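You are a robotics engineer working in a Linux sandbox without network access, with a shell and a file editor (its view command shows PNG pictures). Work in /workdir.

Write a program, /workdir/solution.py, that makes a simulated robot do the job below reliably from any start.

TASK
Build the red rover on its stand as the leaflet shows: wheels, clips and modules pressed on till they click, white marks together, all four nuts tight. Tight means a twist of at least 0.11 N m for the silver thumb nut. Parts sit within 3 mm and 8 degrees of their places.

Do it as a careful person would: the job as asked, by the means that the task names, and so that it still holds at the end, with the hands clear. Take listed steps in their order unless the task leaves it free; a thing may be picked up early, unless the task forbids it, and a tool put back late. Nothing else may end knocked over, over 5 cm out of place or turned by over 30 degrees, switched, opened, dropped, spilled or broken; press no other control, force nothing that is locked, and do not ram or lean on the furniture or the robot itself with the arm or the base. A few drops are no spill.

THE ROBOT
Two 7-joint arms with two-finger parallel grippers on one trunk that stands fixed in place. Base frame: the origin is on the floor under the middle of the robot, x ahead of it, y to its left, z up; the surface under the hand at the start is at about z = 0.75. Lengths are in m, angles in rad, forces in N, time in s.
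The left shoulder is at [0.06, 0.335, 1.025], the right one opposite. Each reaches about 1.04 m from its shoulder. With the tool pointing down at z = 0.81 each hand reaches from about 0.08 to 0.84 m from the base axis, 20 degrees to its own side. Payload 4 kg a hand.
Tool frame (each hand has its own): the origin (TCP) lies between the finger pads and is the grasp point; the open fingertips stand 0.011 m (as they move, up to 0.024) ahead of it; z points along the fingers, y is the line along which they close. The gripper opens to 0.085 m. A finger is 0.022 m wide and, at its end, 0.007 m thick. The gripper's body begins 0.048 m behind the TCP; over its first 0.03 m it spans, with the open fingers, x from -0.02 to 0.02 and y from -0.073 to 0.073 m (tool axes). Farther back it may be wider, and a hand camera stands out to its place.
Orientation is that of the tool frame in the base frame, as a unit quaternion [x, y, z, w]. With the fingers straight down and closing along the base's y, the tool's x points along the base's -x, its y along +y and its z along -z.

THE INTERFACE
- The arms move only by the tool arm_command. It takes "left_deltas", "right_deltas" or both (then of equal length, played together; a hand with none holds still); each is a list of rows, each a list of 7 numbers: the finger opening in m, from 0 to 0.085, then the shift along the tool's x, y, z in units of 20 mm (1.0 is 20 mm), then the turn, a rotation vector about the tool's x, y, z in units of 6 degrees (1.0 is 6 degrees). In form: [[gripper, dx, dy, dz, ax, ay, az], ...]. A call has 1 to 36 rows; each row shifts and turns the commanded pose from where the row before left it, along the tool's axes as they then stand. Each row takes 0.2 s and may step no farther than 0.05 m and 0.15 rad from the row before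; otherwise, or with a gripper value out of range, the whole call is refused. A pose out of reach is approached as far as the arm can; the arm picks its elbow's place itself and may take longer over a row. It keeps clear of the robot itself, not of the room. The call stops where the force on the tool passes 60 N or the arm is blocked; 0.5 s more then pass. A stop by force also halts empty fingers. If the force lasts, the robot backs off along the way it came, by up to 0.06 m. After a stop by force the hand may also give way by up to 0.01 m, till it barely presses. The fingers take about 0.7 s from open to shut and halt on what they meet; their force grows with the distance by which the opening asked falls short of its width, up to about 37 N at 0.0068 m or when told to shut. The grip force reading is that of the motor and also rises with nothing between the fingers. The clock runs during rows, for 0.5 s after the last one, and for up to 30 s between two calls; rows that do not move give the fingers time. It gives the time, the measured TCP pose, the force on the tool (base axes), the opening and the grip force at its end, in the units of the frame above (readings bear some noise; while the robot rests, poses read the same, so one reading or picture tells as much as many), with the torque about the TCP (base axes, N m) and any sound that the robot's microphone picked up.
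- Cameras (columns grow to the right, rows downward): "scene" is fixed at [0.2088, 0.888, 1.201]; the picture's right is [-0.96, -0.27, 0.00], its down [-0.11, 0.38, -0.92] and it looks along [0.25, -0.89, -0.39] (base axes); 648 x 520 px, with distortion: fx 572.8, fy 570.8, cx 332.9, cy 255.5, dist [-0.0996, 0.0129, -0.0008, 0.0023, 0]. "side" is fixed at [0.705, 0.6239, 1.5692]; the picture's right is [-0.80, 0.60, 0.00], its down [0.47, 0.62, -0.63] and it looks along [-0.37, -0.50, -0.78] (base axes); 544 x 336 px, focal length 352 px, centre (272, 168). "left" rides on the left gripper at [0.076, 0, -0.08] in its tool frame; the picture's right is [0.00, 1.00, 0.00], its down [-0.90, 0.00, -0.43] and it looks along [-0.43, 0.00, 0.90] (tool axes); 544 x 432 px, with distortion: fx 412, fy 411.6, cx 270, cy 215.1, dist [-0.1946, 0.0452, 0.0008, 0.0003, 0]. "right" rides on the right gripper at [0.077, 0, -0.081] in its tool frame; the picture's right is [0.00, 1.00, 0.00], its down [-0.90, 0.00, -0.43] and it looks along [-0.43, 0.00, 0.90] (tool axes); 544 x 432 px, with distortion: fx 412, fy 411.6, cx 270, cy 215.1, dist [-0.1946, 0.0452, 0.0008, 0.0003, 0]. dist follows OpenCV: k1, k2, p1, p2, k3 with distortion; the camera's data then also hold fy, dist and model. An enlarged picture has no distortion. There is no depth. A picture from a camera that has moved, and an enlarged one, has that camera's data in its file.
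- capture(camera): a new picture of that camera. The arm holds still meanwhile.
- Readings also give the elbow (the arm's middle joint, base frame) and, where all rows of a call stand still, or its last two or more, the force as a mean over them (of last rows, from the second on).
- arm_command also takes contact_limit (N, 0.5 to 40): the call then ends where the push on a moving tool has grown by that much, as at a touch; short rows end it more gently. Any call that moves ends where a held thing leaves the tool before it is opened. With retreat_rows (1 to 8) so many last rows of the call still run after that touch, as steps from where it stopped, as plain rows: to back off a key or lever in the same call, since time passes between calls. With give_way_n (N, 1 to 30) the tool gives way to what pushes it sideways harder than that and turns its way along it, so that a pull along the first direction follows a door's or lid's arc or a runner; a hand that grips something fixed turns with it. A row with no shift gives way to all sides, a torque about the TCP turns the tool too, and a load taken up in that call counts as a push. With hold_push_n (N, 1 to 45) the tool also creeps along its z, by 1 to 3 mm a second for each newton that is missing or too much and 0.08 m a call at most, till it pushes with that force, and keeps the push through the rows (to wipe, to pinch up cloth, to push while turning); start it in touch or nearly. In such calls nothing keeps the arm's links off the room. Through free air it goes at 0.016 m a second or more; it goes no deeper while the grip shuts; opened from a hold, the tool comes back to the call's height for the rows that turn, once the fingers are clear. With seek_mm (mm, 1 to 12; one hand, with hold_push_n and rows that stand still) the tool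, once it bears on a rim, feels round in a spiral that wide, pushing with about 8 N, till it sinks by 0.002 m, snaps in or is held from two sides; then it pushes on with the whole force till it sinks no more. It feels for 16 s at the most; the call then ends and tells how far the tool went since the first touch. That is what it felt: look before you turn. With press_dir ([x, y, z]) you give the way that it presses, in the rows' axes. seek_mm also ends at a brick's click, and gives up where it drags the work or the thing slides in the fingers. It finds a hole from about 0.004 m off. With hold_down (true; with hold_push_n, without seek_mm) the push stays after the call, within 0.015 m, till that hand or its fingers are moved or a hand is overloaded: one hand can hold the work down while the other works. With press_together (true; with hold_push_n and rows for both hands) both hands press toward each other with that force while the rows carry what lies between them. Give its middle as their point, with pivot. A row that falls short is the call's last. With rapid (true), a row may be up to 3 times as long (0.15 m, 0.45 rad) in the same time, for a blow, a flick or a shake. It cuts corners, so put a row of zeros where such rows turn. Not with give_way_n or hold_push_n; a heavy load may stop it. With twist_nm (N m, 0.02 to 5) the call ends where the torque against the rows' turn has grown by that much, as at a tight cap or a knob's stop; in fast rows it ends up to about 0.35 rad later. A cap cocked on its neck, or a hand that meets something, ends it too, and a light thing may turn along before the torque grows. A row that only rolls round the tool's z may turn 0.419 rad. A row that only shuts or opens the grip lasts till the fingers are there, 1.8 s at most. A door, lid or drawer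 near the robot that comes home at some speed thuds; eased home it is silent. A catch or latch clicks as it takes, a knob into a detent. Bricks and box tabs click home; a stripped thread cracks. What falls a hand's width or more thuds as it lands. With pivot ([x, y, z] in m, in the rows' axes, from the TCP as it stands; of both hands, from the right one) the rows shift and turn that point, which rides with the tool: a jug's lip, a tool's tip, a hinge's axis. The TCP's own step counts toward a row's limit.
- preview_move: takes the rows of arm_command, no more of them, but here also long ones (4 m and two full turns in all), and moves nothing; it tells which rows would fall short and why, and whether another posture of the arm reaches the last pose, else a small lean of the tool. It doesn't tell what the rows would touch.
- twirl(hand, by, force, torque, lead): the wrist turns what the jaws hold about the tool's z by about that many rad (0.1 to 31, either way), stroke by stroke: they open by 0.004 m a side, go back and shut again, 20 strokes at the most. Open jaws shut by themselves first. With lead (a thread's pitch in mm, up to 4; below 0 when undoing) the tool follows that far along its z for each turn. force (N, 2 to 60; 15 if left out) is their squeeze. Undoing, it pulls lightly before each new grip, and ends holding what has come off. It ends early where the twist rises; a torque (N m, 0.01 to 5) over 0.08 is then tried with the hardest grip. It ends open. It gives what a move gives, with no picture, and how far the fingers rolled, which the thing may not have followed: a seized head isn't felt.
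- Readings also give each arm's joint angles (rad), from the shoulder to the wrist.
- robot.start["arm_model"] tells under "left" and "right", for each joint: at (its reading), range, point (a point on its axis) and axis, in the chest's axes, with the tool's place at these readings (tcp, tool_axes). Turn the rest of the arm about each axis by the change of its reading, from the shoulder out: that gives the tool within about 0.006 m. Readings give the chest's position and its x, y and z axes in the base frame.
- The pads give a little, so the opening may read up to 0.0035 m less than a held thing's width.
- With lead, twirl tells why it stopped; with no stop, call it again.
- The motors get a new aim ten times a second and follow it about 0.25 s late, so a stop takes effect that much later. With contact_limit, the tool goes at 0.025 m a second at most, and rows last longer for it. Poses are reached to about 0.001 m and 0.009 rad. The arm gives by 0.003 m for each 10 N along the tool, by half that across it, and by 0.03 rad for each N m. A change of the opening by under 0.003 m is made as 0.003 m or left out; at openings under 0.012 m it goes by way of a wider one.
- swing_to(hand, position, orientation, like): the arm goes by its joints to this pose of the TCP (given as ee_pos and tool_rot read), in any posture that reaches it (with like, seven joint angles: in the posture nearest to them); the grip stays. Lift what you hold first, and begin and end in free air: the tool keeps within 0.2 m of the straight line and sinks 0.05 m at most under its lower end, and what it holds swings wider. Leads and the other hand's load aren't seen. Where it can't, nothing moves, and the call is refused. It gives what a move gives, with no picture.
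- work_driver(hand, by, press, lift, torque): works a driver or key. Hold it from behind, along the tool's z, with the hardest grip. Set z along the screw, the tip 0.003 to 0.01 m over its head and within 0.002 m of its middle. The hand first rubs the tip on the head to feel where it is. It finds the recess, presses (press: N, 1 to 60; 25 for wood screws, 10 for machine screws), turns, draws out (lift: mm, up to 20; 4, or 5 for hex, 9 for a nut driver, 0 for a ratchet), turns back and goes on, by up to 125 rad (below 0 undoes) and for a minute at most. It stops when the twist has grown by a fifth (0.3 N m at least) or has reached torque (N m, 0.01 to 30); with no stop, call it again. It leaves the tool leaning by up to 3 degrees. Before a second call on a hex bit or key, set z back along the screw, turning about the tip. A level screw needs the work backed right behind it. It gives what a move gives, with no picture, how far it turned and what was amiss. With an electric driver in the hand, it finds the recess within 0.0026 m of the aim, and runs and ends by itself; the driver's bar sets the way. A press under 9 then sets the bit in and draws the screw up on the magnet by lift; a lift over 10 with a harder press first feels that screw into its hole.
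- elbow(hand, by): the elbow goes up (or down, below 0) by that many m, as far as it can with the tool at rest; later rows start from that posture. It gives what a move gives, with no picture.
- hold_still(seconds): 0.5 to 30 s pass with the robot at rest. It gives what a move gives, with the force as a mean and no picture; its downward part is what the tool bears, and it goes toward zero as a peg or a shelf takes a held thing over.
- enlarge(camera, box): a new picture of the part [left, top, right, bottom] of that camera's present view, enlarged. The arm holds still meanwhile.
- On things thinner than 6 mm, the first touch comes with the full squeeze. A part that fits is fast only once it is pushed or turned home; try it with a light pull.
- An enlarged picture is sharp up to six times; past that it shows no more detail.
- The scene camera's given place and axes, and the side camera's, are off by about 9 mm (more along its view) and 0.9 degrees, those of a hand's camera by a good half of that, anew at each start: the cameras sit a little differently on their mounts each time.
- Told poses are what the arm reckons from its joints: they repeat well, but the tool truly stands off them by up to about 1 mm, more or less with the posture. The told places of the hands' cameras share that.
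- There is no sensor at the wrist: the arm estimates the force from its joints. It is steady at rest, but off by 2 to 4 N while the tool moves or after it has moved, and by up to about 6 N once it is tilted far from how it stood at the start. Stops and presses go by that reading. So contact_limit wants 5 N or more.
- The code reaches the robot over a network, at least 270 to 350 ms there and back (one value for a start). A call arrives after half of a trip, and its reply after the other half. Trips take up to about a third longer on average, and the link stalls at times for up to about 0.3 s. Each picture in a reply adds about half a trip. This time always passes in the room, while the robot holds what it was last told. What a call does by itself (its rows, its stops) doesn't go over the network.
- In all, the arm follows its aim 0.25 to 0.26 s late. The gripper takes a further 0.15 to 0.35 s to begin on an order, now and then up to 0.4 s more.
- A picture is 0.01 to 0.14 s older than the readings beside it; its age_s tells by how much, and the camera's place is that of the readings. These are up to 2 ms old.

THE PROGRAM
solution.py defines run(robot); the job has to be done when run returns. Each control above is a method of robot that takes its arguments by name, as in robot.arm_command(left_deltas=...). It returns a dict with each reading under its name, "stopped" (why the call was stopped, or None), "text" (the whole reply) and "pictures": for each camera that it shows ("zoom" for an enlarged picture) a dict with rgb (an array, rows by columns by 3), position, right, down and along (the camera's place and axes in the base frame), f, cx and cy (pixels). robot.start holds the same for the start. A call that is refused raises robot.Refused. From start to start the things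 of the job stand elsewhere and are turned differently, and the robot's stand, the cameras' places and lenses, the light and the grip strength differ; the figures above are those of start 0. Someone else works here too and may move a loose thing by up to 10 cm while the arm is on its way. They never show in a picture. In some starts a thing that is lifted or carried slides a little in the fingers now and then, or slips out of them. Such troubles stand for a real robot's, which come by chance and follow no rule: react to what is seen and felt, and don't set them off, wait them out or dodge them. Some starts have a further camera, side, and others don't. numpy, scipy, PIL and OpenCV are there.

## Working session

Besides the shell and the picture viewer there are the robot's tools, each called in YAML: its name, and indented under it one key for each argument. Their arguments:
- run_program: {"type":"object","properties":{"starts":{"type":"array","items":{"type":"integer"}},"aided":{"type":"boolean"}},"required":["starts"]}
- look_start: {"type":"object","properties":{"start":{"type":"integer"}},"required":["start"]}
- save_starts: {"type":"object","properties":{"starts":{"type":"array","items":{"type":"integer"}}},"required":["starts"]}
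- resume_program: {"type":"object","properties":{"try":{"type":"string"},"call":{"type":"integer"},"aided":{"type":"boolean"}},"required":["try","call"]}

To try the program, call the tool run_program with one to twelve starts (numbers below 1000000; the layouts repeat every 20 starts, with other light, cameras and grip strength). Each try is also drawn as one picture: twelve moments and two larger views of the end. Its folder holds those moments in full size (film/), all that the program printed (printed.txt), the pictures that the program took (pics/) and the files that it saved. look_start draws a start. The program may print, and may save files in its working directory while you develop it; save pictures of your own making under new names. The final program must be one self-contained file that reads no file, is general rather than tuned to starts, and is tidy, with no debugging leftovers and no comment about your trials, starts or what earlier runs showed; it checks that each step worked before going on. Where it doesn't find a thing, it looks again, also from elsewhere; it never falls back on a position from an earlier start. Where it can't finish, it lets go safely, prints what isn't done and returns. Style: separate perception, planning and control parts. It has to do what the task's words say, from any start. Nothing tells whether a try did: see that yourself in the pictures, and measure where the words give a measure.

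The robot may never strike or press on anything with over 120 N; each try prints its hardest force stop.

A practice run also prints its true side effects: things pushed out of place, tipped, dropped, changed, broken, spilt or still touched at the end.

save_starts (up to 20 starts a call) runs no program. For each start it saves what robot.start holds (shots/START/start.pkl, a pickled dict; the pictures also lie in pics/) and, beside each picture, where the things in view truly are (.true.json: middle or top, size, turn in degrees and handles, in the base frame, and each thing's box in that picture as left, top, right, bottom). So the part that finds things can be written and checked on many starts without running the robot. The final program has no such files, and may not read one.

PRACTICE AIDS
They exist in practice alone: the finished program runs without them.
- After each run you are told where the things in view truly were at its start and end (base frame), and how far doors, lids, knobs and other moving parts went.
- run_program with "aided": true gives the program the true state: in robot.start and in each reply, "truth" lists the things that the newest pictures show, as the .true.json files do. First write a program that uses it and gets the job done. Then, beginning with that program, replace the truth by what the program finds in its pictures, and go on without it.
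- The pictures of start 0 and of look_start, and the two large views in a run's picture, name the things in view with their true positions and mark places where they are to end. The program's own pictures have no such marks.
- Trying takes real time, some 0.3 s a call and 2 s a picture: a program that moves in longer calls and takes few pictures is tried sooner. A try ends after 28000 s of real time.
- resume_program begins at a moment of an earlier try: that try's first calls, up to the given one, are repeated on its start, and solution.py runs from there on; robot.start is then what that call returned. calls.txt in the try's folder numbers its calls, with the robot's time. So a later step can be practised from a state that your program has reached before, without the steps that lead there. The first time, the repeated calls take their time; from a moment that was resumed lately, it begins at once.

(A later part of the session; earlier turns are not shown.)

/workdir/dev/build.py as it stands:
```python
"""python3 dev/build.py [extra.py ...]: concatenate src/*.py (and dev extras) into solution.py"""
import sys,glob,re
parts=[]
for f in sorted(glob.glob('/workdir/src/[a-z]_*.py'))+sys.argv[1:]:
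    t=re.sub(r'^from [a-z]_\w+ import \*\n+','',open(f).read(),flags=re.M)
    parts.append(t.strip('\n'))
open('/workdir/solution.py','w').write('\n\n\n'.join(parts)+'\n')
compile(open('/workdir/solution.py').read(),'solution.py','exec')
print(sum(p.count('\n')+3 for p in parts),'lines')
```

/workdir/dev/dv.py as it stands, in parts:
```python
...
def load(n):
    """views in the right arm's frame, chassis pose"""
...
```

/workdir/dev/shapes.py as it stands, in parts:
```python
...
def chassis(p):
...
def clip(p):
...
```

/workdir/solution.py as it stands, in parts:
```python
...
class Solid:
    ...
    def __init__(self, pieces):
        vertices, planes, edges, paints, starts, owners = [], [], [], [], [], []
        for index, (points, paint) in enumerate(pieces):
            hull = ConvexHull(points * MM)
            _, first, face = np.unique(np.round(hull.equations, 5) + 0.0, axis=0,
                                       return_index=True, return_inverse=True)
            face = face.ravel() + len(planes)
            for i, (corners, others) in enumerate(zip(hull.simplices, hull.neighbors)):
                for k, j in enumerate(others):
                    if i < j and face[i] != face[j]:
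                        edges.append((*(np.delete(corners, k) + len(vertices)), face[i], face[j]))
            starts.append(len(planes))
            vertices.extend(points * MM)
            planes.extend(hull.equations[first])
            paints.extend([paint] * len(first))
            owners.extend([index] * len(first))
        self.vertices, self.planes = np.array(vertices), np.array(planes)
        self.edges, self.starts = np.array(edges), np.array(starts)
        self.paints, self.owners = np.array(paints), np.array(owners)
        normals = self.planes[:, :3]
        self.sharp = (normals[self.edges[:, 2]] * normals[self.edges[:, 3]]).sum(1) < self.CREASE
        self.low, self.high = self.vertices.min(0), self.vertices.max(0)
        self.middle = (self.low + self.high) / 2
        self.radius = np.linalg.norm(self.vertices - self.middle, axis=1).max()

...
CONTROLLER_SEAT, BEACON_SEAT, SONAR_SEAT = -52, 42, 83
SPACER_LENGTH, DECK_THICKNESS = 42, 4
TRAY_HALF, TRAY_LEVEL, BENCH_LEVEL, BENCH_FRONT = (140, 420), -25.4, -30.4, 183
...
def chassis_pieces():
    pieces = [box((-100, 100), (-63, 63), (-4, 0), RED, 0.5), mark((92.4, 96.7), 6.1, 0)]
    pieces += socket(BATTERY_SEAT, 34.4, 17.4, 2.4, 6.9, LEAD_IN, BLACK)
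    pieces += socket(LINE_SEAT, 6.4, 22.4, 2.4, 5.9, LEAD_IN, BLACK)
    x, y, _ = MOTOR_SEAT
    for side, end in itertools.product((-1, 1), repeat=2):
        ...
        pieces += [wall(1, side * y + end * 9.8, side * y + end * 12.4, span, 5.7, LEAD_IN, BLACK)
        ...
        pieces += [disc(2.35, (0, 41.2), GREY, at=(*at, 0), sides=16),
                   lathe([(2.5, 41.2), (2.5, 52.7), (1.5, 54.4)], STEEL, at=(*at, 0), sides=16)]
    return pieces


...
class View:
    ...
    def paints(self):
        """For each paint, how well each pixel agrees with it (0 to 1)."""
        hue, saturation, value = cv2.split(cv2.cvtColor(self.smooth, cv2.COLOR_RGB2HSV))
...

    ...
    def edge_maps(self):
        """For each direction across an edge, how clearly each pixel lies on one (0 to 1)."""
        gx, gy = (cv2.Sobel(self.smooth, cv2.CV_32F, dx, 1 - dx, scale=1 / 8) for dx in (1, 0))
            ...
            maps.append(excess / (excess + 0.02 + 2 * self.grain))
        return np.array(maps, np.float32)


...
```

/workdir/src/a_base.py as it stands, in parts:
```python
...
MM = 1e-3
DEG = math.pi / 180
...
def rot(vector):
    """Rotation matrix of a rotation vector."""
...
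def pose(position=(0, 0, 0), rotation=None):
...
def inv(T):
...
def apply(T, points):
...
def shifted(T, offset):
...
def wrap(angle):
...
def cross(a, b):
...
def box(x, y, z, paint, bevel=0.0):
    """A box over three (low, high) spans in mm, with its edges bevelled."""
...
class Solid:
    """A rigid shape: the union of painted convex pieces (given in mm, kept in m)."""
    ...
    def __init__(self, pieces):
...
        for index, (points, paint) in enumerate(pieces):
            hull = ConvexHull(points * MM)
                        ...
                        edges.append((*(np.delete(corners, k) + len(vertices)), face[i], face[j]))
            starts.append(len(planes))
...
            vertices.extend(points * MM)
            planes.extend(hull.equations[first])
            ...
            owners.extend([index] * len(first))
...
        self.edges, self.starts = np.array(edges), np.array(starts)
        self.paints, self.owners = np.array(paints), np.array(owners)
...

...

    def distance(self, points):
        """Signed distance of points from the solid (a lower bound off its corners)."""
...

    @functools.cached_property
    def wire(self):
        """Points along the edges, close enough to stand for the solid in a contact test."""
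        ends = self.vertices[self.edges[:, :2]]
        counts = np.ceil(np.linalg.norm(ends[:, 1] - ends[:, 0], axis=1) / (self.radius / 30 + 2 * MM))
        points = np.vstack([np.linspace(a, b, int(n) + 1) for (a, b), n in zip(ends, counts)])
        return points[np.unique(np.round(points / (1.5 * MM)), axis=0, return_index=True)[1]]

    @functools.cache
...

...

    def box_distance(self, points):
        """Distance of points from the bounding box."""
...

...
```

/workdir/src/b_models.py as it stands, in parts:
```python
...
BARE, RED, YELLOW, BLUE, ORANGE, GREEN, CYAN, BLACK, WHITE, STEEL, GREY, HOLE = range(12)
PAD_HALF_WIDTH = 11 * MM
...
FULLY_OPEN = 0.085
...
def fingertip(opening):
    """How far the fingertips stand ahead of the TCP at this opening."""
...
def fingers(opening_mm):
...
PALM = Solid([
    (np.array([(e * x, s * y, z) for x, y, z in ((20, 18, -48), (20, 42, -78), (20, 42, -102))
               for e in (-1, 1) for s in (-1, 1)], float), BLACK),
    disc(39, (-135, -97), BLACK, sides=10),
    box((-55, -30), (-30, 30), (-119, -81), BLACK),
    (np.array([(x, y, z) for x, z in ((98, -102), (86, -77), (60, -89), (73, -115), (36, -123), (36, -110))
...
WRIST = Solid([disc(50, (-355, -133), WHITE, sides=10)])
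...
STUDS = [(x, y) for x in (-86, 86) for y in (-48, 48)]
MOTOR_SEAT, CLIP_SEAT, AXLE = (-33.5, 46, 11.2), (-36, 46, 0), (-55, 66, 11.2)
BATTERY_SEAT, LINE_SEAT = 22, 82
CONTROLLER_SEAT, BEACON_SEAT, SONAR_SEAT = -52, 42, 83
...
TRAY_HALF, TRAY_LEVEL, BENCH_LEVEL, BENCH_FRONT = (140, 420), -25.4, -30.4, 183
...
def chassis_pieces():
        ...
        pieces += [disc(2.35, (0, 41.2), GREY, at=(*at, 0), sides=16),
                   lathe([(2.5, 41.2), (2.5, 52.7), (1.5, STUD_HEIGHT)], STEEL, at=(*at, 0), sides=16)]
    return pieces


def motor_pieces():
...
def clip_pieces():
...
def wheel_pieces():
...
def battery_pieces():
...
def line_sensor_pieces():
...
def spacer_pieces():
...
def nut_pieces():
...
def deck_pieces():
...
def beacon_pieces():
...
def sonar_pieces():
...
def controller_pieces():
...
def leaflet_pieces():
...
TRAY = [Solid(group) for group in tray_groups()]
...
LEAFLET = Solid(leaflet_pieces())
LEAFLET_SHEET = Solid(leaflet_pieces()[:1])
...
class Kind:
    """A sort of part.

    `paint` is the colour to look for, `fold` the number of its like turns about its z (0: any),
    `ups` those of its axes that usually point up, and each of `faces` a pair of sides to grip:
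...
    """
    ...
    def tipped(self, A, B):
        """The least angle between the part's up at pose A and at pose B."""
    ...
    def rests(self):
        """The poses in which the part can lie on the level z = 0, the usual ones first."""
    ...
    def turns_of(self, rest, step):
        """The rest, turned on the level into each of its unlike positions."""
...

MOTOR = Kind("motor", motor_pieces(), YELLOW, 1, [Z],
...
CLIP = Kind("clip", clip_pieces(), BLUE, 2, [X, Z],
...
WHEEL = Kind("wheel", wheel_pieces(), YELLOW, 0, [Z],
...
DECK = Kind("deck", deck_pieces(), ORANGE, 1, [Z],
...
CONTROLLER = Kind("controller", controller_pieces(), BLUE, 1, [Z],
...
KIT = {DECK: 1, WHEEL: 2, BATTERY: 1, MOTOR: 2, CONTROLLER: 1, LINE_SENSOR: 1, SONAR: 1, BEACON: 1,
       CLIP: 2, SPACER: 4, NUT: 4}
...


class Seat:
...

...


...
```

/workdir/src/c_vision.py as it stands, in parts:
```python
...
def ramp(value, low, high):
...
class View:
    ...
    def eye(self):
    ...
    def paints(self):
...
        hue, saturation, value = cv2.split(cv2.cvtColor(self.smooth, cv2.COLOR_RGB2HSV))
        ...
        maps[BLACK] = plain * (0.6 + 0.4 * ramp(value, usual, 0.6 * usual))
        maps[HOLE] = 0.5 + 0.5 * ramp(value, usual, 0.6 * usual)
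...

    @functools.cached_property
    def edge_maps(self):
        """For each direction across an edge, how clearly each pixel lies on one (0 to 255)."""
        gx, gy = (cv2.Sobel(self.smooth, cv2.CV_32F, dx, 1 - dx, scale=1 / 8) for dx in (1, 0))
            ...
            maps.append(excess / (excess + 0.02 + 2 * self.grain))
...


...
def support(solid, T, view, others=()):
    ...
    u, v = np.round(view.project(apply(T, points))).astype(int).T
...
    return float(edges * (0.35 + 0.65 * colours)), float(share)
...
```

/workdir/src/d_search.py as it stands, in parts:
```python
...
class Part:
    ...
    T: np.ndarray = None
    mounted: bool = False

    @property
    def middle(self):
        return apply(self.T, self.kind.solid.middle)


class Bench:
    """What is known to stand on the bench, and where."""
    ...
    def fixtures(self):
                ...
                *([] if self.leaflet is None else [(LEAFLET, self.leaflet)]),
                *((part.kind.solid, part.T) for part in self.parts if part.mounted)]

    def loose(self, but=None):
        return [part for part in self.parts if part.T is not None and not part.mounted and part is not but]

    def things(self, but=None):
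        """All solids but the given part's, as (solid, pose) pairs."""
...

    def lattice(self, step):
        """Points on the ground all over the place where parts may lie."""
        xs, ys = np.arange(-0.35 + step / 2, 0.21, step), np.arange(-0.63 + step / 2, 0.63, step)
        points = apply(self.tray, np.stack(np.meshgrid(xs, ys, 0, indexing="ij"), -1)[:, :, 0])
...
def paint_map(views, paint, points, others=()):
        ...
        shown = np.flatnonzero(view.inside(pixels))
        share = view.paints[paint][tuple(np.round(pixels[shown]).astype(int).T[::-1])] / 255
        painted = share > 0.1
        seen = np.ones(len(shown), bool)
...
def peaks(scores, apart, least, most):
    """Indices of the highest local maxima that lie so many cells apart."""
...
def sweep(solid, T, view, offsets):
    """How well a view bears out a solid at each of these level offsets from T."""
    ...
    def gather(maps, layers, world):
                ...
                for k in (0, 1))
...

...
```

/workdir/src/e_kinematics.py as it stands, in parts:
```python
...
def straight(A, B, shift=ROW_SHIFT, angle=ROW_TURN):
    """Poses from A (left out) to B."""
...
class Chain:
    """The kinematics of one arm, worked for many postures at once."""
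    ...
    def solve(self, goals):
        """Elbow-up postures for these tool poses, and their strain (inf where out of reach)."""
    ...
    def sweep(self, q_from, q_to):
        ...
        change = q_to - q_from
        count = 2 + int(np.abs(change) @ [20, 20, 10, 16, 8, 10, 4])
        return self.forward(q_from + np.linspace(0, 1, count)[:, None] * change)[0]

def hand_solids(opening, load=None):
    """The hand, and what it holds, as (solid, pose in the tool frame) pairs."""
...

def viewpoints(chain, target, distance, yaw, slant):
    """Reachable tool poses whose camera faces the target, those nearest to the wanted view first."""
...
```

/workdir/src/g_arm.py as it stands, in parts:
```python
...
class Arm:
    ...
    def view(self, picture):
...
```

View /workdir/view/a.png

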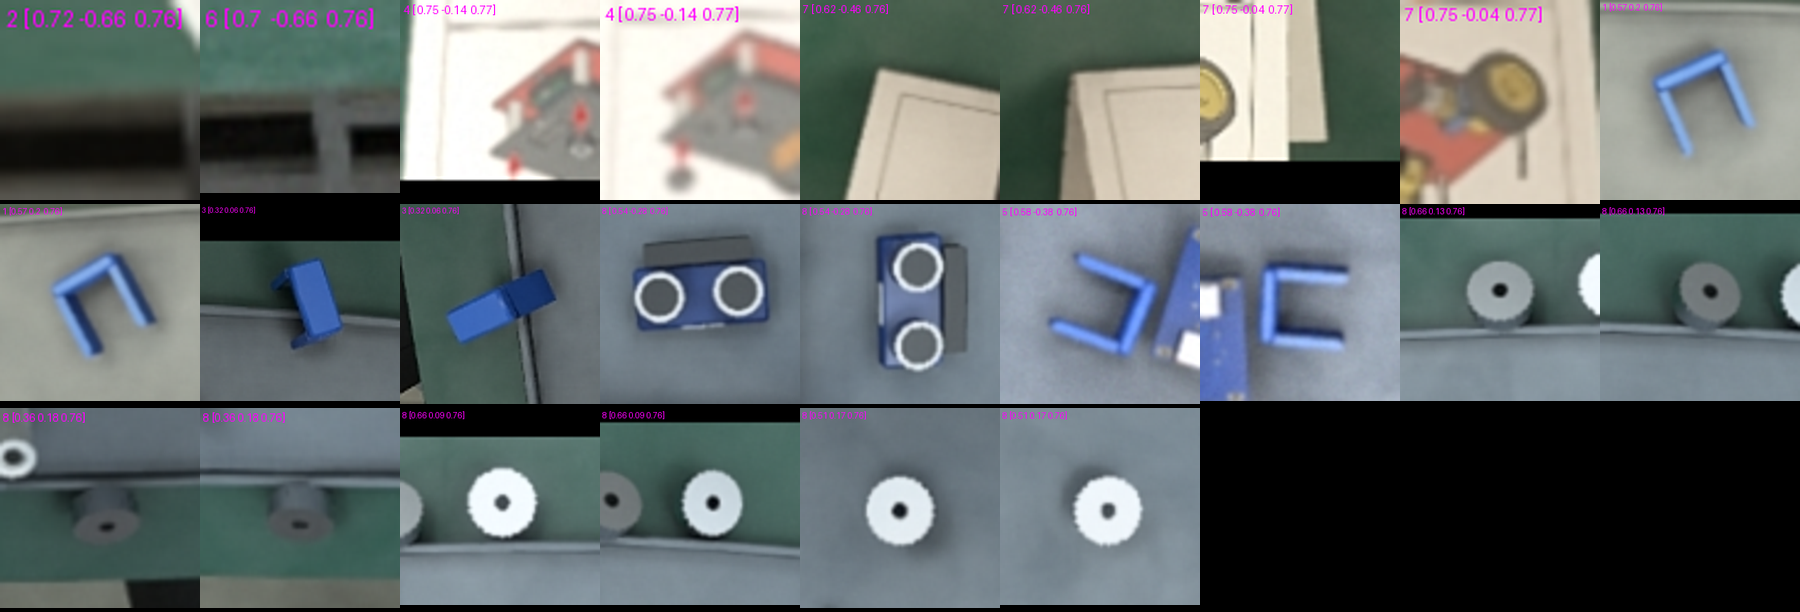

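```bash
cd /workdir; export OMP_NUM_THREADS=1
python3 - <<'E'
p='src/a_base.py';t=open(p).read()
t=t.replace("""        vertices, planes, edges, paints, starts, owners = [], [], [], [], [], []
""","""        vertices, triangles, planes, edges, paints, starts, owners = [], [], [], [], [], [], []
""")
t=t.replace("""            starts.append(len(planes))
""","""            starts.append(len(planes))
            triangles.extend(points[hull.simplices] * MM)
""")
t=t.replace("""        self.vertices, self.planes = np.array(vertices), np.array(planes)
""","""        self.vertices, self.triangles, self.planes = np.array(vertices), np.array(triangles), np.array(planes)
""")
t=t.replace('''    def box_distance(self, points):''','''    @functools.cache
    def skin(self, spacing):
        """Points all over the surface, about that far apart."""
        points = [self.vertices]
        for a, b, c in self.triangles:
            count = math.ceil(1.5 * np.linalg.norm([b - a, c - b, a - c], axis=1).max() / spacing)
            s, t = np.array(np.triu_indices(count + 1)) / count
            points.append(a + np.outer(s, b - a) + np.outer(1 - t, c - a))
        points = np.vstack([points[0], self.wire, *points[1:]])
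        points = points[np.sort(np.unique(np.round(points / spacing), axis=0, return_index=True)[1])]
        return np.vstack([self.vertices, points[self.distance(points) > -0.5 * MM]])

    def tops(self, T, xs, ys):
        """The height of the solid, placed at T, over a grid (-inf beside it)."""
        planes = (self.planes @ inv(T)).astype(np.float32)
        planes[np.abs(planes[:, 2]) < 1e-6, 2] = 1e-6
        heights = np.full((len(xs), len(ys)), -np.inf, np.float32)
        for piece in np.split(planes, self.starts[1:]):
            top, bottom = np.full((2, *heights.shape), np.inf, np.float32) * np.float32([[[1]], [[-1]]])
            for a, b, c, d in piece:
                level = np.add.outer(np.float32(xs) * (-a / c), (np.float32(ys) * b + d) / -c)
                top, bottom = (np.minimum(top, level), bottom) if c > 0 else (top, np.maximum(bottom, level))
            np.maximum(heights, np.where(top >= bottom, top, -np.inf), out=heights)
        return heights

    def box_distance(self, points):''')
open(p,'w').write(t)

p='src/b_models.py';t=open(p).read()
i=t.index('MOTOR = Kind("motor"')
t=t[:i]+'''MOTOR = Kind("motor", motor_pieces(), YELLOW, 1, [Z],
             [(0, (-32.5, 32.5), (-9.5, 9.5), (-8, 8)), (1, (-30, 9), (-11.2, 11.2), (-7.5, 7.5)),
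              (2, (-14, 9), (-9.5, 9.5), (-9.5, 9.5))])
CLIP = Kind("clip", clip_pieces(), BLUE, 2, [X, Z],
            [(1, (-6, 6), (-12.8, 12.8), (4, 27)), (0, (-6, 6), (-12, 12), (23, 27))])
WHEEL = Kind("wheel", wheel_pieces(), YELLOW, 0, [Z],
             [(1, (-1, 1), (-28.1, 28.1), (2, 20)), (2, (-25, 25), (-8, 8), (0, 22))])
LINE_SENSOR = Kind("line sensor", line_sensor_pieces(), BLUE, 1, [Z],
                   [(0, (-8, 8), (-22, 22), (10.5, 12.5)), (1, (-8, 8), (-24, 24), (10.5, 12.5))])
BATTERY = Kind("battery", battery_pieces(), CYAN, 2, [Z], [(axis, (-34, 34), (-17, 17), (0, 22)) for axis in range(3)])
SPACER = Kind("spacer", spacer_pieces(), WHITE, 0, [Z], [(1, (-1, 1), (-6.5, 6.5), (0, SPACER_LENGTH))], two_ended=True)
DECK = Kind("deck", deck_pieces(), ORANGE, 1, [Z],
            [(0, (-7, 7), (-22, 22), (3, 17)), (1, (-4, 4), (-25, 25), (3, 17))])
NUT = Kind("nut", nut_pieces(), STEEL, 0, [Z], [(1, (-1, 1), (-11, 11), (5, 14))])
BEACON = Kind("beacon", beacon_pieces(), ORANGE, 0, [Z, X], [(1, (-1, 1), (-10, 10), (0, 26))])
SONAR = Kind("sonar", sonar_pieces(), BLUE, 1, [X, Z], [(1, (-4, 2), (-22.5, 22.5), (9, 28))])
CONTROLLER = Kind("controller", controller_pieces(), BLUE, 1, [Z],
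                  [(axis, (-22, 22), (-27.5, 27.5), (10.4, 12)) for axis in range(2)])
KIT = {DECK: 1, WHEEL: 2, BATTERY: 1, MOTOR: 2, CONTROLLER: 1, LINE_SENSOR: 1, SONAR: 1, BEACON: 1,
       CLIP: 2, SPACER: 4, NUT: 4}
LAID, PRESSED, SCREWED = "laid", "pressed", "screwed"


class Seat:
    """A part's place on the chassis: it goes in `depth` mm along `way`, into the part in seat `on`, if any."""

    def __init__(self, kind, at, depth, fixing, rotation=None, way=-Z, on=None):
        self.kind, self.fixing, self.way, self.on = kind, fixing, way, on
        self.T, self.depth = pose(np.array(at) * MM, rotation), depth * MM


def leaflet_steps():
    """The seats that each step of the leaflet fills."""
    sides = [(np.array([1, side, 1]), rot(-side * 90 * DEG * X)) for side in (-1, 1)]
    level = SPACER_LENGTH + DECK_THICKNESS
    motors = [Seat(MOTOR, MOTOR_SEAT * mirror, 8.6, LAID, outward) for mirror, outward in sides]
    deck = Seat(DECK, (0, 0, level), STUD_HEIGHT - SPACER_LENGTH, LAID)
    return [motors,
            [Seat(CLIP, CLIP_SEAT * mirror, 22.4, PRESSED) for mirror, _ in sides],
            [Seat(WHEEL, AXLE * mirror, 10, PRESSED, outward, -outward[:, 2], motor)
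             for (mirror, outward), motor in zip(sides, motors)],
            [Seat(LINE_SENSOR, (LINE_SEAT, 0, 0), 6, PRESSED), Seat(BATTERY, (BATTERY_SEAT, 0, 0), 7, PRESSED)],
            [Seat(SPACER, (*at, 0), STUD_HEIGHT, LAID) for at in STUDS],
            [deck],
            [Seat(NUT, (*at, level), STUD_HEIGHT - level, SCREWED) for at in STUDS],
            [Seat(kind, (x, 0, level), 6, PRESSED, on=deck)
             for kind, x in ((BEACON, BEACON_SEAT), (SONAR, SONAR_SEAT), (CONTROLLER, CONTROLLER_SEAT))]]
'''
t=t.replace("SPACER_LENGTH, DECK_THICKNESS = 42, 4","SPACER_LENGTH, DECK_THICKNESS, STUD_HEIGHT = 42, 4, 54.4")
t=t.replace("(1.5, 54.4)]","(1.5, STUD_HEIGHT)]")
t=t.replace("""    `ups` those of its axes that usually point up, and each of `faces` a pair of sides to grip:
    the axis across them, their distance, and the spans of the two other axes (mm).""","""    `ups` those of its axes that usually point up, and each of `faces` a pair of sides to grip:
    the axis across them and their spans along x, y and z (mm).""")
t=t.replace("""LEAFLET = Solid(leaflet_pieces())""","""TRAY_FLOOR = Solid([box(*((-half, half) for half in TRAY_HALF), (BENCH_LEVEL, TRAY_LEVEL), GREY)])
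LEAFLET = Solid(leaflet_pieces())""")
open(p,'w').write(t)

p='src/c_vision.py';t=open(p).read()
t=t.replace('''"""For each paint, how well each pixel agrees with it (0 to 1)."""''','''"""For each paint, how well each pixel agrees with it (0 to 255)."""''')
t=t.replace('''        maps[HOLE] = 0.5 + 0.5 * ramp(value, usual, 0.6 * usual)
        return maps
''','''        maps[HOLE] = 0.5 + 0.5 * ramp(value, usual, 0.6 * usual)
        return (255 * maps).astype(np.uint8)
''')
t=t.replace('''how clearly each pixel lies on one (0 to 1)."""''','''how clearly each pixel lies on one (0 to 255)."""''')
t=t.replace("return np.array(maps, np.float32)","return (255 * np.array(maps)).astype(np.uint8)")
t=t.replace("colours = view.paints[paints, v, u].mean()","colours = view.paints[paints, v, u].mean() / 255")
open(p,'w').write(t)
p='src/d_search.py';t=open(p).read()
t=t.replace("astype(int).T[::-1])]\n","astype(int).T[::-1])] / 255\n")
t=t.replace("return maps.ravel()[(layers * view.size[1] + v) * view.size[0] + u]","return maps.ravel()[(layers * view.size[1] + v) * view.size[0] + u] * np.float32(1 / 255)")
open(p,'w').write(t)
E
python3 - <<'E'
import pickle
D=pickle.load(open('/workdir/shots/0/start.pkl','rb'))
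print([k for k in D]); print(D['arm_model']['left']['range']); print(D['text'][:600] if 'text' in D else '')
E
sed -n 1,12p runs/010_start3/calls.txt | cut -c1-250
```

```text
['stopped', 'text', 'clock', 'left_ee_pos', 'left_tool_rot', 'left_wrist_force', 'left_ft_torque', 'left_grip_width', 'left_grip_force', 'left_joint angles', 'left_elbow', 'right_ee_pos', 'right_tool_rot', 'right_wrist_force', 'right_ft_torque', 'right_grip_width', 'right_grip_force', 'right_joint angles', 'right_elbow', 'chest position', 'chest axes', 'pictures', 'arm_model']
[[-3.05433, 3.05433], [-2.19911, 2.19911], [-3.05433, 3.05433], [0.03491, 2.53073], [-3.05433, 3.05433], [-2.04204, 2.04204], [-3.05433, 3.05433]]
clock: 0.0
left_ee_pos: [0.4406, 0.4453, 1.0674]
left_tool_rot: [0.002, 1.0, 0.0, -0.001]
left_wrist_force: [0.0, 0.0, 0.0]
left_ft_torque: [0.02, 0.0, 0.0]
left_grip_width: 0.0853
left_grip_force: 0.2
left_joint angles: [0.077, 0.22, 0.476, 1.559, -0.101, 1.391, -2.731]
left_elbow: [0.155, 0.3289, 1.4349]
right_ee_pos: [0.4552, -0.0662, 1.0235]
right_tool_rot: [0.002, 1.0, -0.001, 0.001]
right_wrist_force: [0.0, 0.0, 0.0]
right_ft_torque: [0.02, 0.01, 0.0]
right_grip_width: 0.0853
right_grip_force: 0.0
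right_joint angles: [0.347, 0.447, -0.377, 1.391, 0.166, 1.335, 2.41]
right_elbow: [0.2309,
1 10.2 s swing_to
2 12.2 s swing_to
3 12.6 s capture
4 14.1 s hold_still
5 20.6 s swing_to
6 21.0 s capture
7 22.6 s hold_still
8 27.6 s swing_to
9 28.0 s capture
10 29.5 s hold_still
11 32.4 s swing_to
12 32.7 s capture
```

```bash
cd /workdir; export OMP_NUM_THREADS=1
python3 - <<'E'
p='src/e_kinematics.py';t=open(p).read()
i=t.index('def hand_solids(');j=t.index('def viewpoints(')
t=t[:i]+'''@functools.lru_cache(200)
def stamp(solid, pose_bytes):
    """The first cell that a placed solid covers on a millimetre grid, and its heights from there on."""
    T = np.frombuffer(pose_bytes).reshape(4, 4)
    cells = apply(T, solid.vertices)[:, :2] / MM
    low, high = np.floor(cells.min(0)).astype(int), np.ceil(cells.max(0)).astype(int)
    return low, solid.tops(T, *(np.arange(a, b + 1) * MM for a, b in zip(low, high)))


class Relief:
    """The height of things on a millimetre grid, widened by each of several margins.

    What clears the relief at some pose also clears it all the way straight up from there.
    """

    MARGINS = np.array([0, 1, 2, 4, 7, 12])
    KERNELS = [cv2.getStructuringElement(shape, (3, 3)) for shape in (cv2.MORPH_CROSS, cv2.MORPH_RECT)]

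    def __init__(self, things, floor=-1.0):
        stamps = [stamp(solid, np.ascontiguousarray(T).tobytes()) for solid, T in things]
        border = self.MARGINS[-1] + 1
        self.corner = np.min([low for low, _ in stamps], 0) - border
        self.size = np.max([low + tops.shape for low, tops in stamps], 0) + border - self.corner
        heights = np.full(self.size, floor, np.float32)
        for low, tops in stamps:
            i, j = low - self.corner
            patch = heights[i:i + tops.shape[0], j:j + tops.shape[1]]
            np.maximum(patch, tops, out=patch)
        self.layers = [heights]
        for margin in range(1, border):
            heights = cv2.dilate(heights, self.KERNELS[margin % 2]) + np.float32(MM)
            if margin in self.MARGINS:
                self.layers.append(heights)

    def room(self, cloud, poses):
        """For each pose of a cloud of points, the widest margin that it keeps (mm); -1 if it keeps none."""
        poses, cloud = np.float32(poses).reshape(-1, 4, 4), np.float32(cloud.T)
        rooms = np.full(len(poses), self.MARGINS[-1])
        for first in range(0, len(poses), 64):
            world = poses[first:first + 64, :3, :3] @ cloud + poses[first:first + 64, :3, 3:]
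            i, j = (np.clip(world[:, k] * 1000 + np.float32(0.5 - self.corner[k]), 0, self.size[k] - 1).astype(np.int32)
                    for k in (0, 1))
            cells, z = (i * int(self.size[1]) + j).ravel(), world[:, 2].ravel()
            close = np.flatnonzero(z <= self.layers[-1].ravel()[cells])
            for layer, kept in zip(self.layers[::-1], [*self.MARGINS[-2::-1], -1]):
                close = close[z[close] <= layer.ravel()[cells[close]]]
                rooms[first + close // cloud.shape[1]] = kept
        return rooms

    def hand_room(self, opening, tools):
        """The same for the hand, whose body is given a wider berth than its fingers."""
        rooms = self.room(finger_cloud(round(opening / MM)), tools)
        left = rooms >= 0
        body = self.room(BODY_CLOUD, np.reshape(tools, (-1, 4, 4))[left])
        rooms[left] = np.minimum(rooms[left], np.where(body < self.MARGINS[-1], body - 3, body))
        return rooms


@functools.cache
def finger_cloud(opening_mm):
    solid = fingers(opening_mm)
    fine = solid.skin(2.5 * MM)
    return np.vstack([solid.skin(6 * MM), fine[fine[:, 2] > solid.high[2] - 8 * MM]])


BODY_CLOUD = np.vstack([PALM.skin(10 * MM), WRIST.skin(22 * MM)])


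def route(chain, A, q_from, B, relief, opening, load):
    """Two poses, over A and over B, between which the arm can swing clear of everything; or None."""
    lowest, q_here = min(A[2, 3], B[2, 3]), chain.solve(A)[0][0]
    for rise, retreat in itertools.product((0, 0.015, 0.03, 0.05, 0.075, 0.1, 0.14, 0.19, 0.25), (0, 0.06, 0.12)):
        over = [shifted(T, [-retreat, 0, max(0, lowest + rise - T[2, 3])]) for T in (A, B)]
        (q_over, q_to), strain = chain.solve(over)
        rises = not np.allclose(over[0], A)
        if not np.isfinite(strain[1]) or rises and not np.isfinite(strain[0]):
            continue
        swept = chain.sweep(q_from + wrap(q_over - q_here), q_to)
        if swept[:, 2, 3].min() < lowest + rise - 0.04:
            continue
        if retreat:
            swept = [*swept, *straight(A, over[0], 0.01), *straight(B, over[1], 0.01)]
        if relief.hand_room(opening, swept).min() >= 12 and (load is None or relief.room(load, swept).min() >= 12):
            return over
    return None


'''+t[j:]
t=t.replace("count = 2 + int(np.abs(change) @ [20, 20, 10, 16, 8, 10, 4])","count = 2 + int(np.abs(change) @ [35, 35, 20, 28, 14, 18, 7])")
open(p,'w').write(t)
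E
cat > src/f_grips.py <<'E'
from e_kinematics import *


# ======================================================================================
# Planning: grips, and which part goes where next
# ======================================================================================

HOVER = 0.075
STEEPEST_TILT = 62 * DEG
APPROACH_GAPS = {6 * MM: 0.0, 3 * MM: 0.5}
RELEASE_GAPS = {4 * MM: 0.0, 2.5 * MM: 0.2}
TWIRL_GAPS = {4.5 * MM: 0.0}
RUN_UP = 4 * MM
GOOD_ENOUGH, DETOUR = 2.0, 2.5


def room_cost(rooms):
    return np.where(rooms < 1, np.inf, np.interp(rooms, [1, 2, 4, 7, 12], [1.5, 0.7, 0.25, 0.08, 0]))


class Grips:
    """Ways to hold a part: tool poses in its frame, the widths held and how poor each hold is.

    Grips of one family differ only in where the pads sit.
    """

    def __init__(self, poses, widths, costs, families):
        self.poses, self.widths, self.costs, self.families = map(np.array, (poses, widths, costs, families))

    @classmethod
    @functools.cache
    def of(cls, kind):
        rows = []
        for family, ((axis, *spans), angle) in enumerate(itertools.product(kind.faces, np.arange(0, 360, 15) * DEG)):
            closing, (u, v) = np.eye(3)[axis], np.delete(np.eye(3), axis, 0)
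            ahead = math.cos(angle) * u + math.sin(angle) * v
            width = np.ptp(spans[axis]) * MM
            for tip, cost in cls.pad_places(spans, closing, ahead, kind):
                for sign in (-1, 1):
                    R = np.c_[cross(sign * closing, ahead), sign * closing, ahead]
                    rows.append((pose(tip - fingertip(width) * ahead, R), width, cost, 2 * family + (sign > 0)))
        return cls(*zip(*rows))

    @staticmethod
    def pad_places(spans, closing, ahead, kind):
        """Where the middle of the fingertips may stand on a pair of faces, and how poor a hold that is."""
        lines = [np.linspace(*span, 1 if across else 15) * MM for span, across in zip(spans, closing)]
        middle, aside = np.mean(spans, 1) * MM, cross(closing, ahead)
        patch = np.stack(np.meshgrid(*lines), -1).reshape(-1, 3) - middle
        along, across = patch @ ahead, patch @ aside
        tips = np.arange(along.min() + 4 * MM, min(along.max() + 4 * MM, along.min() + 30 * MM), 2.5 * MM)
        reach = int(np.abs(across).max() / (5 * MM))
        places = np.array(list(itertools.product(tips, 4 * MM * np.arange(-reach, reach + 1))))
        inset = np.minimum(places[:, :1] - along, PAD_HALF_WIDTH - np.abs(across - places[:, 1:]))
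        covered = (inset > 0).sum(1) + 1e-9
        centres = (inset > 0) @ patch / covered[:, None]
        costs = (1.5 * ramp(inset.max(1), 7 * MM, 3 * MM) ** 2 + (1 - covered / covered.max()) ** 2
                 + 0.5 * (np.linalg.norm(centres * (1 - closing), axis=1) / 0.02) ** 2 + (places[:, 1] / 0.025) ** 2)
        return [(middle + tip * ahead + offset * aside, cost)
                for (tip, offset), cost, bite in zip(places, costs, inset.max(1)) if bite > 3.5 * MM and cost < 2.2]


class Holds:
    """How well each arm can hold a part at one pose by each grip; worked out on demand."""

    def __init__(self, kind, T, relief, chains, gaps, seat=None, grips=None):
        self.kind, self.relief, self.chains, self.gaps, self.seat = kind, relief, chains, gaps, seat
        self.grips = grips or Grips.of(kind)
        self.T, self.poses = T, T @ kind.twins
        self.tools = self.poses[:, None] @ self.grips.poses
        self.possible = (self.tools[..., 2, 2] < -math.cos(STEEPEST_TILT)) & (np.abs(self.tools[..., 2, 1]) < 0.6)
        self.screwed = seat is not None and seat.fixing == SCREWED
        if self.screwed:
            self.possible &= (self.grips.poses[:, 2, 2] < -0.99) & (np.hypot(*self.grips.poses[:, :2, 3].T) < 2 * MM)
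        self.pending = self.possible.copy()
        self.costs = np.full((len(chains), *self.possible.shape), np.inf)
        self.openings = np.zeros(self.possible.shape)

    def fit_costs(self, tools, width):
        """The cost of the tight places round the hand at these poses, and the best opening for each."""
        itself = Relief([(self.kind.solid, self.T)])
        rooms = self.relief.hand_room(width, tools)
        if self.seat is not None and self.seat.way[2] > -0.5:
            entries = tools.copy()
            entries[:, :3, 3] -= (self.T @ inv(self.seat.T))[:3, :3] @ self.seat.way * (self.seat.depth + RUN_UP)
            rooms = np.minimum(rooms, self.relief.hand_room(width, entries))
        costs, openings = np.full(len(tools), np.inf), np.zeros(len(tools))
        for gap, penalty in self.gaps.items():
            opening = min(FULLY_OPEN, width + 2 * gap)
            left = np.flatnonzero(room_cost(rooms) + penalty < costs)
            trial = room_cost(np.minimum(rooms[left], self.relief.hand_room(opening, tools[left]))) + penalty
            left, trial = left[trial < costs[left]], trial[trial < costs[left]]
            free = itself.hand_room(opening, tools[left]) >= 1
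            costs[left[free]], openings[left[free]] = trial[free], opening
        return costs, openings

    def best(self, wanted):
        """For each arm and each wanted grip, the least cost over the part's like turns."""
        for width in np.unique(self.grips.widths[(self.pending & wanted).any(0)]):
            chosen = self.pending & wanted & (self.grips.widths == width)
            fits = np.full(chosen.shape, np.inf)
            fits[chosen], self.openings[chosen] = self.fit_costs(self.tools[chosen], width)
            self.pending &= ~chosen
            if self.screwed:
                fits[:] = fits.max(0)
            chosen &= np.isfinite(fits)
            tools = self.tools[chosen]
            lean = 0.6 * (np.arccos(np.minimum(1, -tools[:, 2, 2])) / (45 * DEG)) ** 2 + 4 * tools[:, 2, 1] ** 2
            for costs, chain in zip(self.costs, self.chains):
                costs[chosen] = fits[chosen] + lean + self.strains(chain, chosen)
        return np.where(wanted, self.costs.min(1), np.inf)

    def strains(self, chain, chosen):
        """The arm's strain at and over the chosen holds; one of each family stands for the rest."""
        twins, grips = np.nonzero(chosen)
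        _, first, member = np.unique(np.c_[twins, self.grips.families[grips]], axis=0,
                                     return_index=True, return_inverse=True)
        tools = self.tools[twins[first], grips[first]]
        strain = chain.solve(tools)[1]
        tools[:, 2, 3] += HOVER
        within = np.isfinite(strain)
        strain[within] = np.maximum(strain[within], chain.solve(tools[within])[1])
        return strain[member.ravel()]

    @functools.cached_property
    def shortlist(self):
        """The few best usable grips of each family."""
        totals = self.best(self.possible.any(0)).min(0) + self.grips.costs
        listed = np.zeros(len(totals), bool)
        for family in np.unique(self.grips.families[np.isfinite(totals)]):
            members = np.flatnonzero((self.grips.families == family) & np.isfinite(totals))
            listed[members[np.argsort(totals[members])[:4]]] = True
        return listed


@dataclass(eq=False)
class Move:
    """One arm takes a part by one grip from `start` to `goal`, which is a seat or a free spot."""
    cost: float = math.inf
    part: Part = None
    hand: int = 0
    grip: np.ndarray = None
    width: float = 0.0
    openings: tuple = ()
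    start: np.ndarray = None
    goal: np.ndarray = None
    seat: Seat = None


def cheapest(moves):
    return min(moves, key=lambda move: move.cost, default=Move())


class Planner:
    def __init__(self, bench, chains):
        self.bench, self.chains = bench, chains

    def relief(self, things):
        return Relief([(TRAY_FLOOR, self.bench.tray), *things], self.bench.tray[2, 3] + BENCH_LEVEL * MM)

    def taking(self, part, T, relief):
        return Holds(part.kind, T, relief, self.chains, APPROACH_GAPS)

    def leaving(self, part, T, relief, seat=None, grips=None):
        gaps = TWIRL_GAPS if seat is not None and seat.fixing == SCREWED else RELEASE_GAPS
        return Holds(part.kind, T, relief, self.chains, gaps, seat, grips)

    @staticmethod
    def transfer(part, source, target, wanted=True):
        """The best move from one set of holds to another."""
        wanted = wanted & source.possible.any(0) & target.possible.any(0)
        totals = source.best(wanted) + source.grips.costs
        totals = totals + target.best(wanted & np.isfinite(totals).any(0)) + part.grudges(source.grips)
        hand, grip = np.unravel_index(totals.argmin(), totals.shape)
        a, b = (holds.costs[hand, :, grip].argmin() for holds in (source, target))
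        return Move(totals[hand, grip], part, hand, source.grips.poses[grip], source.grips.widths[grip],
                    (source.openings[a, grip], target.openings[b, grip]), source.poses[a], target.poses[b], target.seat)

    def free_spots(self, kind, relief):
        """Level places with room round them, the best first."""
        points = self.bench.lattice(0.01)
        local = apply(inv(self.bench.tray), points)
        cells = np.clip(np.round(points[..., :2] / MM).astype(int) - relief.corner, 0, relief.size - 1)
        free = ((relief.layers[-2][cells[..., 0], cells[..., 1]] < points[..., 2] + (relief.MARGINS[-2] + 1) * MM)
                & (local[..., 0] < BENCH_FRONT * MM - 0.03) & (np.abs(local[..., 1]) > 0.12))
        room = 0.01 * cv2.distanceTransform(np.pad(free, 1).astype(np.uint8), cv2.DIST_L2, 5)[1:-1, 1:-1]
        merit = np.minimum(room, 0.08) + 0.1 - 0.12 * np.linalg.norm(local[..., :2] * (1.5, 1), axis=-1)
        return [points[at] for at in peaks(merit * (room > kind.solid.radius + 0.005), 4, 0, 7)]

    def resting_poses(self, kind, spot):
        """Poses in which the part could be left at a spot, each with the cost of its unsteadiness."""
        for rest in kind.rests:
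            rolls = not kind.fold and abs(rest[2, 2]) < 0.99
            for T in kind.turns_of(rest, 30 * DEG):
                yield shifted(T, spot), 1.5 if rolls else 0.3 * (rest @ np.r_[kind.solid.middle, 1])[2] / 0.015

    def set_aside(self, part, source, relief, spot, onward):
        """The best move to a spot, counting what `onward` says that the rest of the way from there costs."""
        moves = []
        for T, unsteady in self.resting_poses(part.kind, spot):
            move = self.transfer(part, source, self.leaving(part, T, relief), source.shortlist)
            if move.cost < math.inf:
                move.cost += DETOUR + unsteady + onward(T)
                moves.append(move)
        return cheapest(moves)

    def staged(self, part, source, target, relief):
        """The first of two moves that bring the part to its seat."""
        best = Move()
        for spot in self.free_spots(part.kind, relief) if source.shortlist.any() and target.shortlist.any() else ():
            best = cheapest([best, self.set_aside(part, source, relief, spot, lambda T: self.transfer(
                part, self.taking(part, T, relief), target, target.shortlist).cost)])
            if best.cost < DETOUR + 2.5 * GOOD_ENOUGH:
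                break
        return best

    def righting(self, part, source, relief):
        """A move that brings an overturned part nearer to its usual way of lying."""
        def overturned(T):
            return part.kind.tipped(T, part.kind.rests[0])

        def onward(T):
            return overturned(T) if overturned(T) < overturned(part.T) - 30 * DEG else math.inf

        return cheapest(self.set_aside(part, source, relief, spot, onward) for spot in self.free_spots(part.kind, relief)[:3])

    def in_the_way(self, part, T, tools=(), opening=FULLY_OPEN):
        """The loose parts that hinder this part at T, or the hand at these poses."""
        near = [other for other in self.bench.loose(part) if np.linalg.norm(other.middle - T[:3, 3]) < 0.3]
        reliefs = [Relief([(other.kind.solid, other.T)]) for other in near]
        return [other for other, relief in zip(near, reliefs) if any(relief.hand_room(opening, tools) < 2)
                or relief.room(part.kind.solid.skin(4 * MM), T)[0] < 2]

    def seat_blockers(self, part, seat):
        goal = self.bench.place_of(seat)
        entry = shifted(goal, -self.bench.chassis[:3, :3] @ seat.way * (seat.depth + RUN_UP))
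        return self.in_the_way(part, goal) + self.in_the_way(part, entry)

    def toward(self, seats, surroundings):
        """The best move toward filling one of the seats, among the things that `surroundings` gives for a part."""
        best, tried = Move(), []
        for part in self.bench.loose():
            fitting = [seat for seat in seats if seat.kind is part.kind and not self.seat_blockers(part, seat)]
            if fitting:
                relief = self.relief(surroundings(part))
                source = self.taking(part, part.T, relief)
            for seat in fitting:
                target = self.leaving(part, self.bench.place_of(seat), relief, seat)
                tried.append((part, source, target, relief))
                best = cheapest([best, self.transfer(part, source, target)])
                if best.cost < GOOD_ENOUGH:
                    return best
        for attempt in tried:
            if best.cost > DETOUR + 2.5 * GOOD_ENOUGH:
                best = cheapest([best, self.staged(*attempt)])
        if best.cost == math.inf:
            best = cheapest(self.righting(part, source, relief) for part, source, _, relief in tried)
        return best

    def clearing(self, seats):
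        """A move that takes away a loose part which hinders the filling of a seat."""
        blockers = [other for seat in seats for part in self.bench.loose() if part.kind is seat.kind
                    for other in self.seat_blockers(part, seat)]
        wish = self.toward(seats, lambda part: self.bench.fixtures())
        if wish.cost < math.inf:
            for T, opening in zip((wish.start, wish.goal), wish.openings):
                blockers += self.in_the_way(wish.part, T, [T @ wish.grip], opening)
        for other in dict.fromkeys(blockers):
            relief = self.relief(self.bench.things(but=other))
            source = self.taking(other, other.T, relief)
            for spot in self.free_spots(other.kind, relief):
                if all(np.linalg.norm(spot - point) > 0.12 for point in (other.middle, self.bench.chassis[:3, 3])):
                    move = self.set_aside(other, source, relief, spot, lambda T: other.kind.tipped(T, other.T))
                    if move.cost < math.inf:
                        return move
        return Move()

    def next_move(self, seats):
        move = self.toward(seats, lambda part: self.bench.things(but=part))
        return move if move.cost < math.inf else self.clearing(seats)
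E
python3 - <<'E'
p='/workdir/src/d_search.py';t=open(p).read()
t=t.replace('''    mounted: bool = False

    @property
    def middle(self):
        return apply(self.T, self.kind.solid.middle)
''','''    seat: Seat = None
    failed_grips: list = field(default_factory=list)

    @property
    def middle(self):
        return apply(self.T, self.kind.solid.middle)

    def grudges(self, grips):
        """An extra cost for the grips that are like those which have failed on this part."""
        return sum(1.5 * ((grips.poses[:, :3, :3] * failed[:3, :3]).sum((1, 2)) > 2.9) for failed in self.failed_grips)
''')
t=t.replace("for part in self.parts if part.mounted)]","for part in self.parts if part.seat)]")
t=t.replace("and not part.mounted and","and not part.seat and")
t=t.replace('''    def lattice(self, step):''','''    def filling(self, seat):
        return next((part for part in self.parts if part.seat is seat), None)

    def place_of(self, seat):
        """The pose that a part is to have in this seat."""
        base = self.filling(seat.on).T @ inv(seat.on.T) if seat.on else self.chassis
        return base @ seat.T

    def lattice(self, step):''')
t=t.replace("np.arange(-0.35 + step / 2, 0.21, step), np.arange(-0.63 + step / 2, 0.63, step)","np.arange(-0.35 + step / 2, 0.19, step), np.arange(-0.595 + step / 2, 0.595, step)")
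open(p,'w').write(t)
E
python3 dev/build.py; cat > dev/t15.py <<'E'
"""offline planning of the whole build on the detected poses"""
from dv import *
def bench_of(n):
    vs,C=load(n);b=Bench(C);F=pickle.load(open(f'/workdir/dev/found{n}.pkl','rb'))
    for p,T in zip(b.parts,F): p.T=T
    b.leaflet=F[-1]
    for p in b.parts:
        if p.kind is NUT and p.T[1,3]<-.55: p.T=pose([.6,.3,.75])
    st=pickle.load(open(f'/workdir/shots/{n}/start.pkl','rb'))
    chains=[Chain(st['arm_model'][s],pose(st['chest position'],np.transpose(st['chest axes']))) for s in('right','left')]
    return b,chains
def tl(T): return '%2.0f'%(math.acos(min(1,-T[2,2]))/DEG)+('^' if T[2,0]>.1 else 'v' if T[2,0]<-.1 else '')
if __name__=='__main__':
  for n in map(int,sys.argv[1:]):
    b,chains=bench_of(n);P=Planner(b,chains);out=[];t0=time.time()
    for step in leaflet_steps():
        for k in range(12):
            seats=[s for s in step if not b.filling(s)]
            if not seats: break
            t=time.time();m=P.next_move(seats)
            if m.cost==math.inf: out.append('FAIL '+seats[0].kind.name);b.loose()
            if m.cost==math.inf:
                p=next(p for p in b.loose() if p.kind is seats[0].kind);p.T,p.seat=b.place_of(seats[0]),seats[0];continue
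            out.append(f"{m.part.kind.name[:5]}{'' if m.seat else '*'} {'RL'[m.hand]} {m.cost:.1f} w{m.width/MM:.0f} {tl(m.start@m.grip)}>{tl(m.goal@m.grip)} ({time.time()-t:.0f}s)")
            m.part.T,m.part.seat=(b.place_of(m.seat) if m.seat else m.goal),m.seat
    print(n,'%.0fs'%(time.time()-t0),' | '.join(out),flush=True)
E
cd dev; python3 -c "
from dv import *
print(len(finger_cloud(40)),len(BODY_CLOUD))
for k in KIT: print(k.name,len(Grips.of(k).poses),end='; ')
"; timeout 500 python3 t15.py 0
```

```text
1614 lines
1262 918
deck 3760; wheel 3788; battery 10552; motor 7350; controller 3476; line sensor 2128; sonar 884; beacon 864; clip 3052; spacer 1744; nut 156; 0 32s motor R 4.8 w65 45^>45v (1s) | motor* L 7.9 w65  0> 0 (10s) | motor L 4.1 w65 60^>30v (0s) | clip L 1.1 w26 12> 0 (1s) | clip L 1.4 w26 19v>15v (0s) | wheel L 1.9 w56 45^>45v (1s) | wheel R 1.7 w56 45^>45v (0s) | batte R 0.6 w68  0> 0 (1s) | line  R 1.8 w16  0> 0 (0s) | space L 1.0 w13 15^>15^ (3s) | space L 1.0 w13  0> 0 (3s) | space L 0.8 w13  0> 0 (3s) | space L 0.8 w13  0> 0 (3s) | deck R 0.0 w14  6v> 0 (1s) | nut L 1.7 w22  0> 0 (0s) | nut L 1.7 w22  0> 0 (0s) | nut R 1.2 w22  0> 0 (0s) | nut L 0.9 w22  0> 0 (0s) | contr R 2.4 w44  0> 0 (1s) | beaco L 3.6 w20 45^>45v (0s) | sonar* R 7.8 w45 30v>60^ (4s) | sonar R 0.5 w45  0> 0 (0s)
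```

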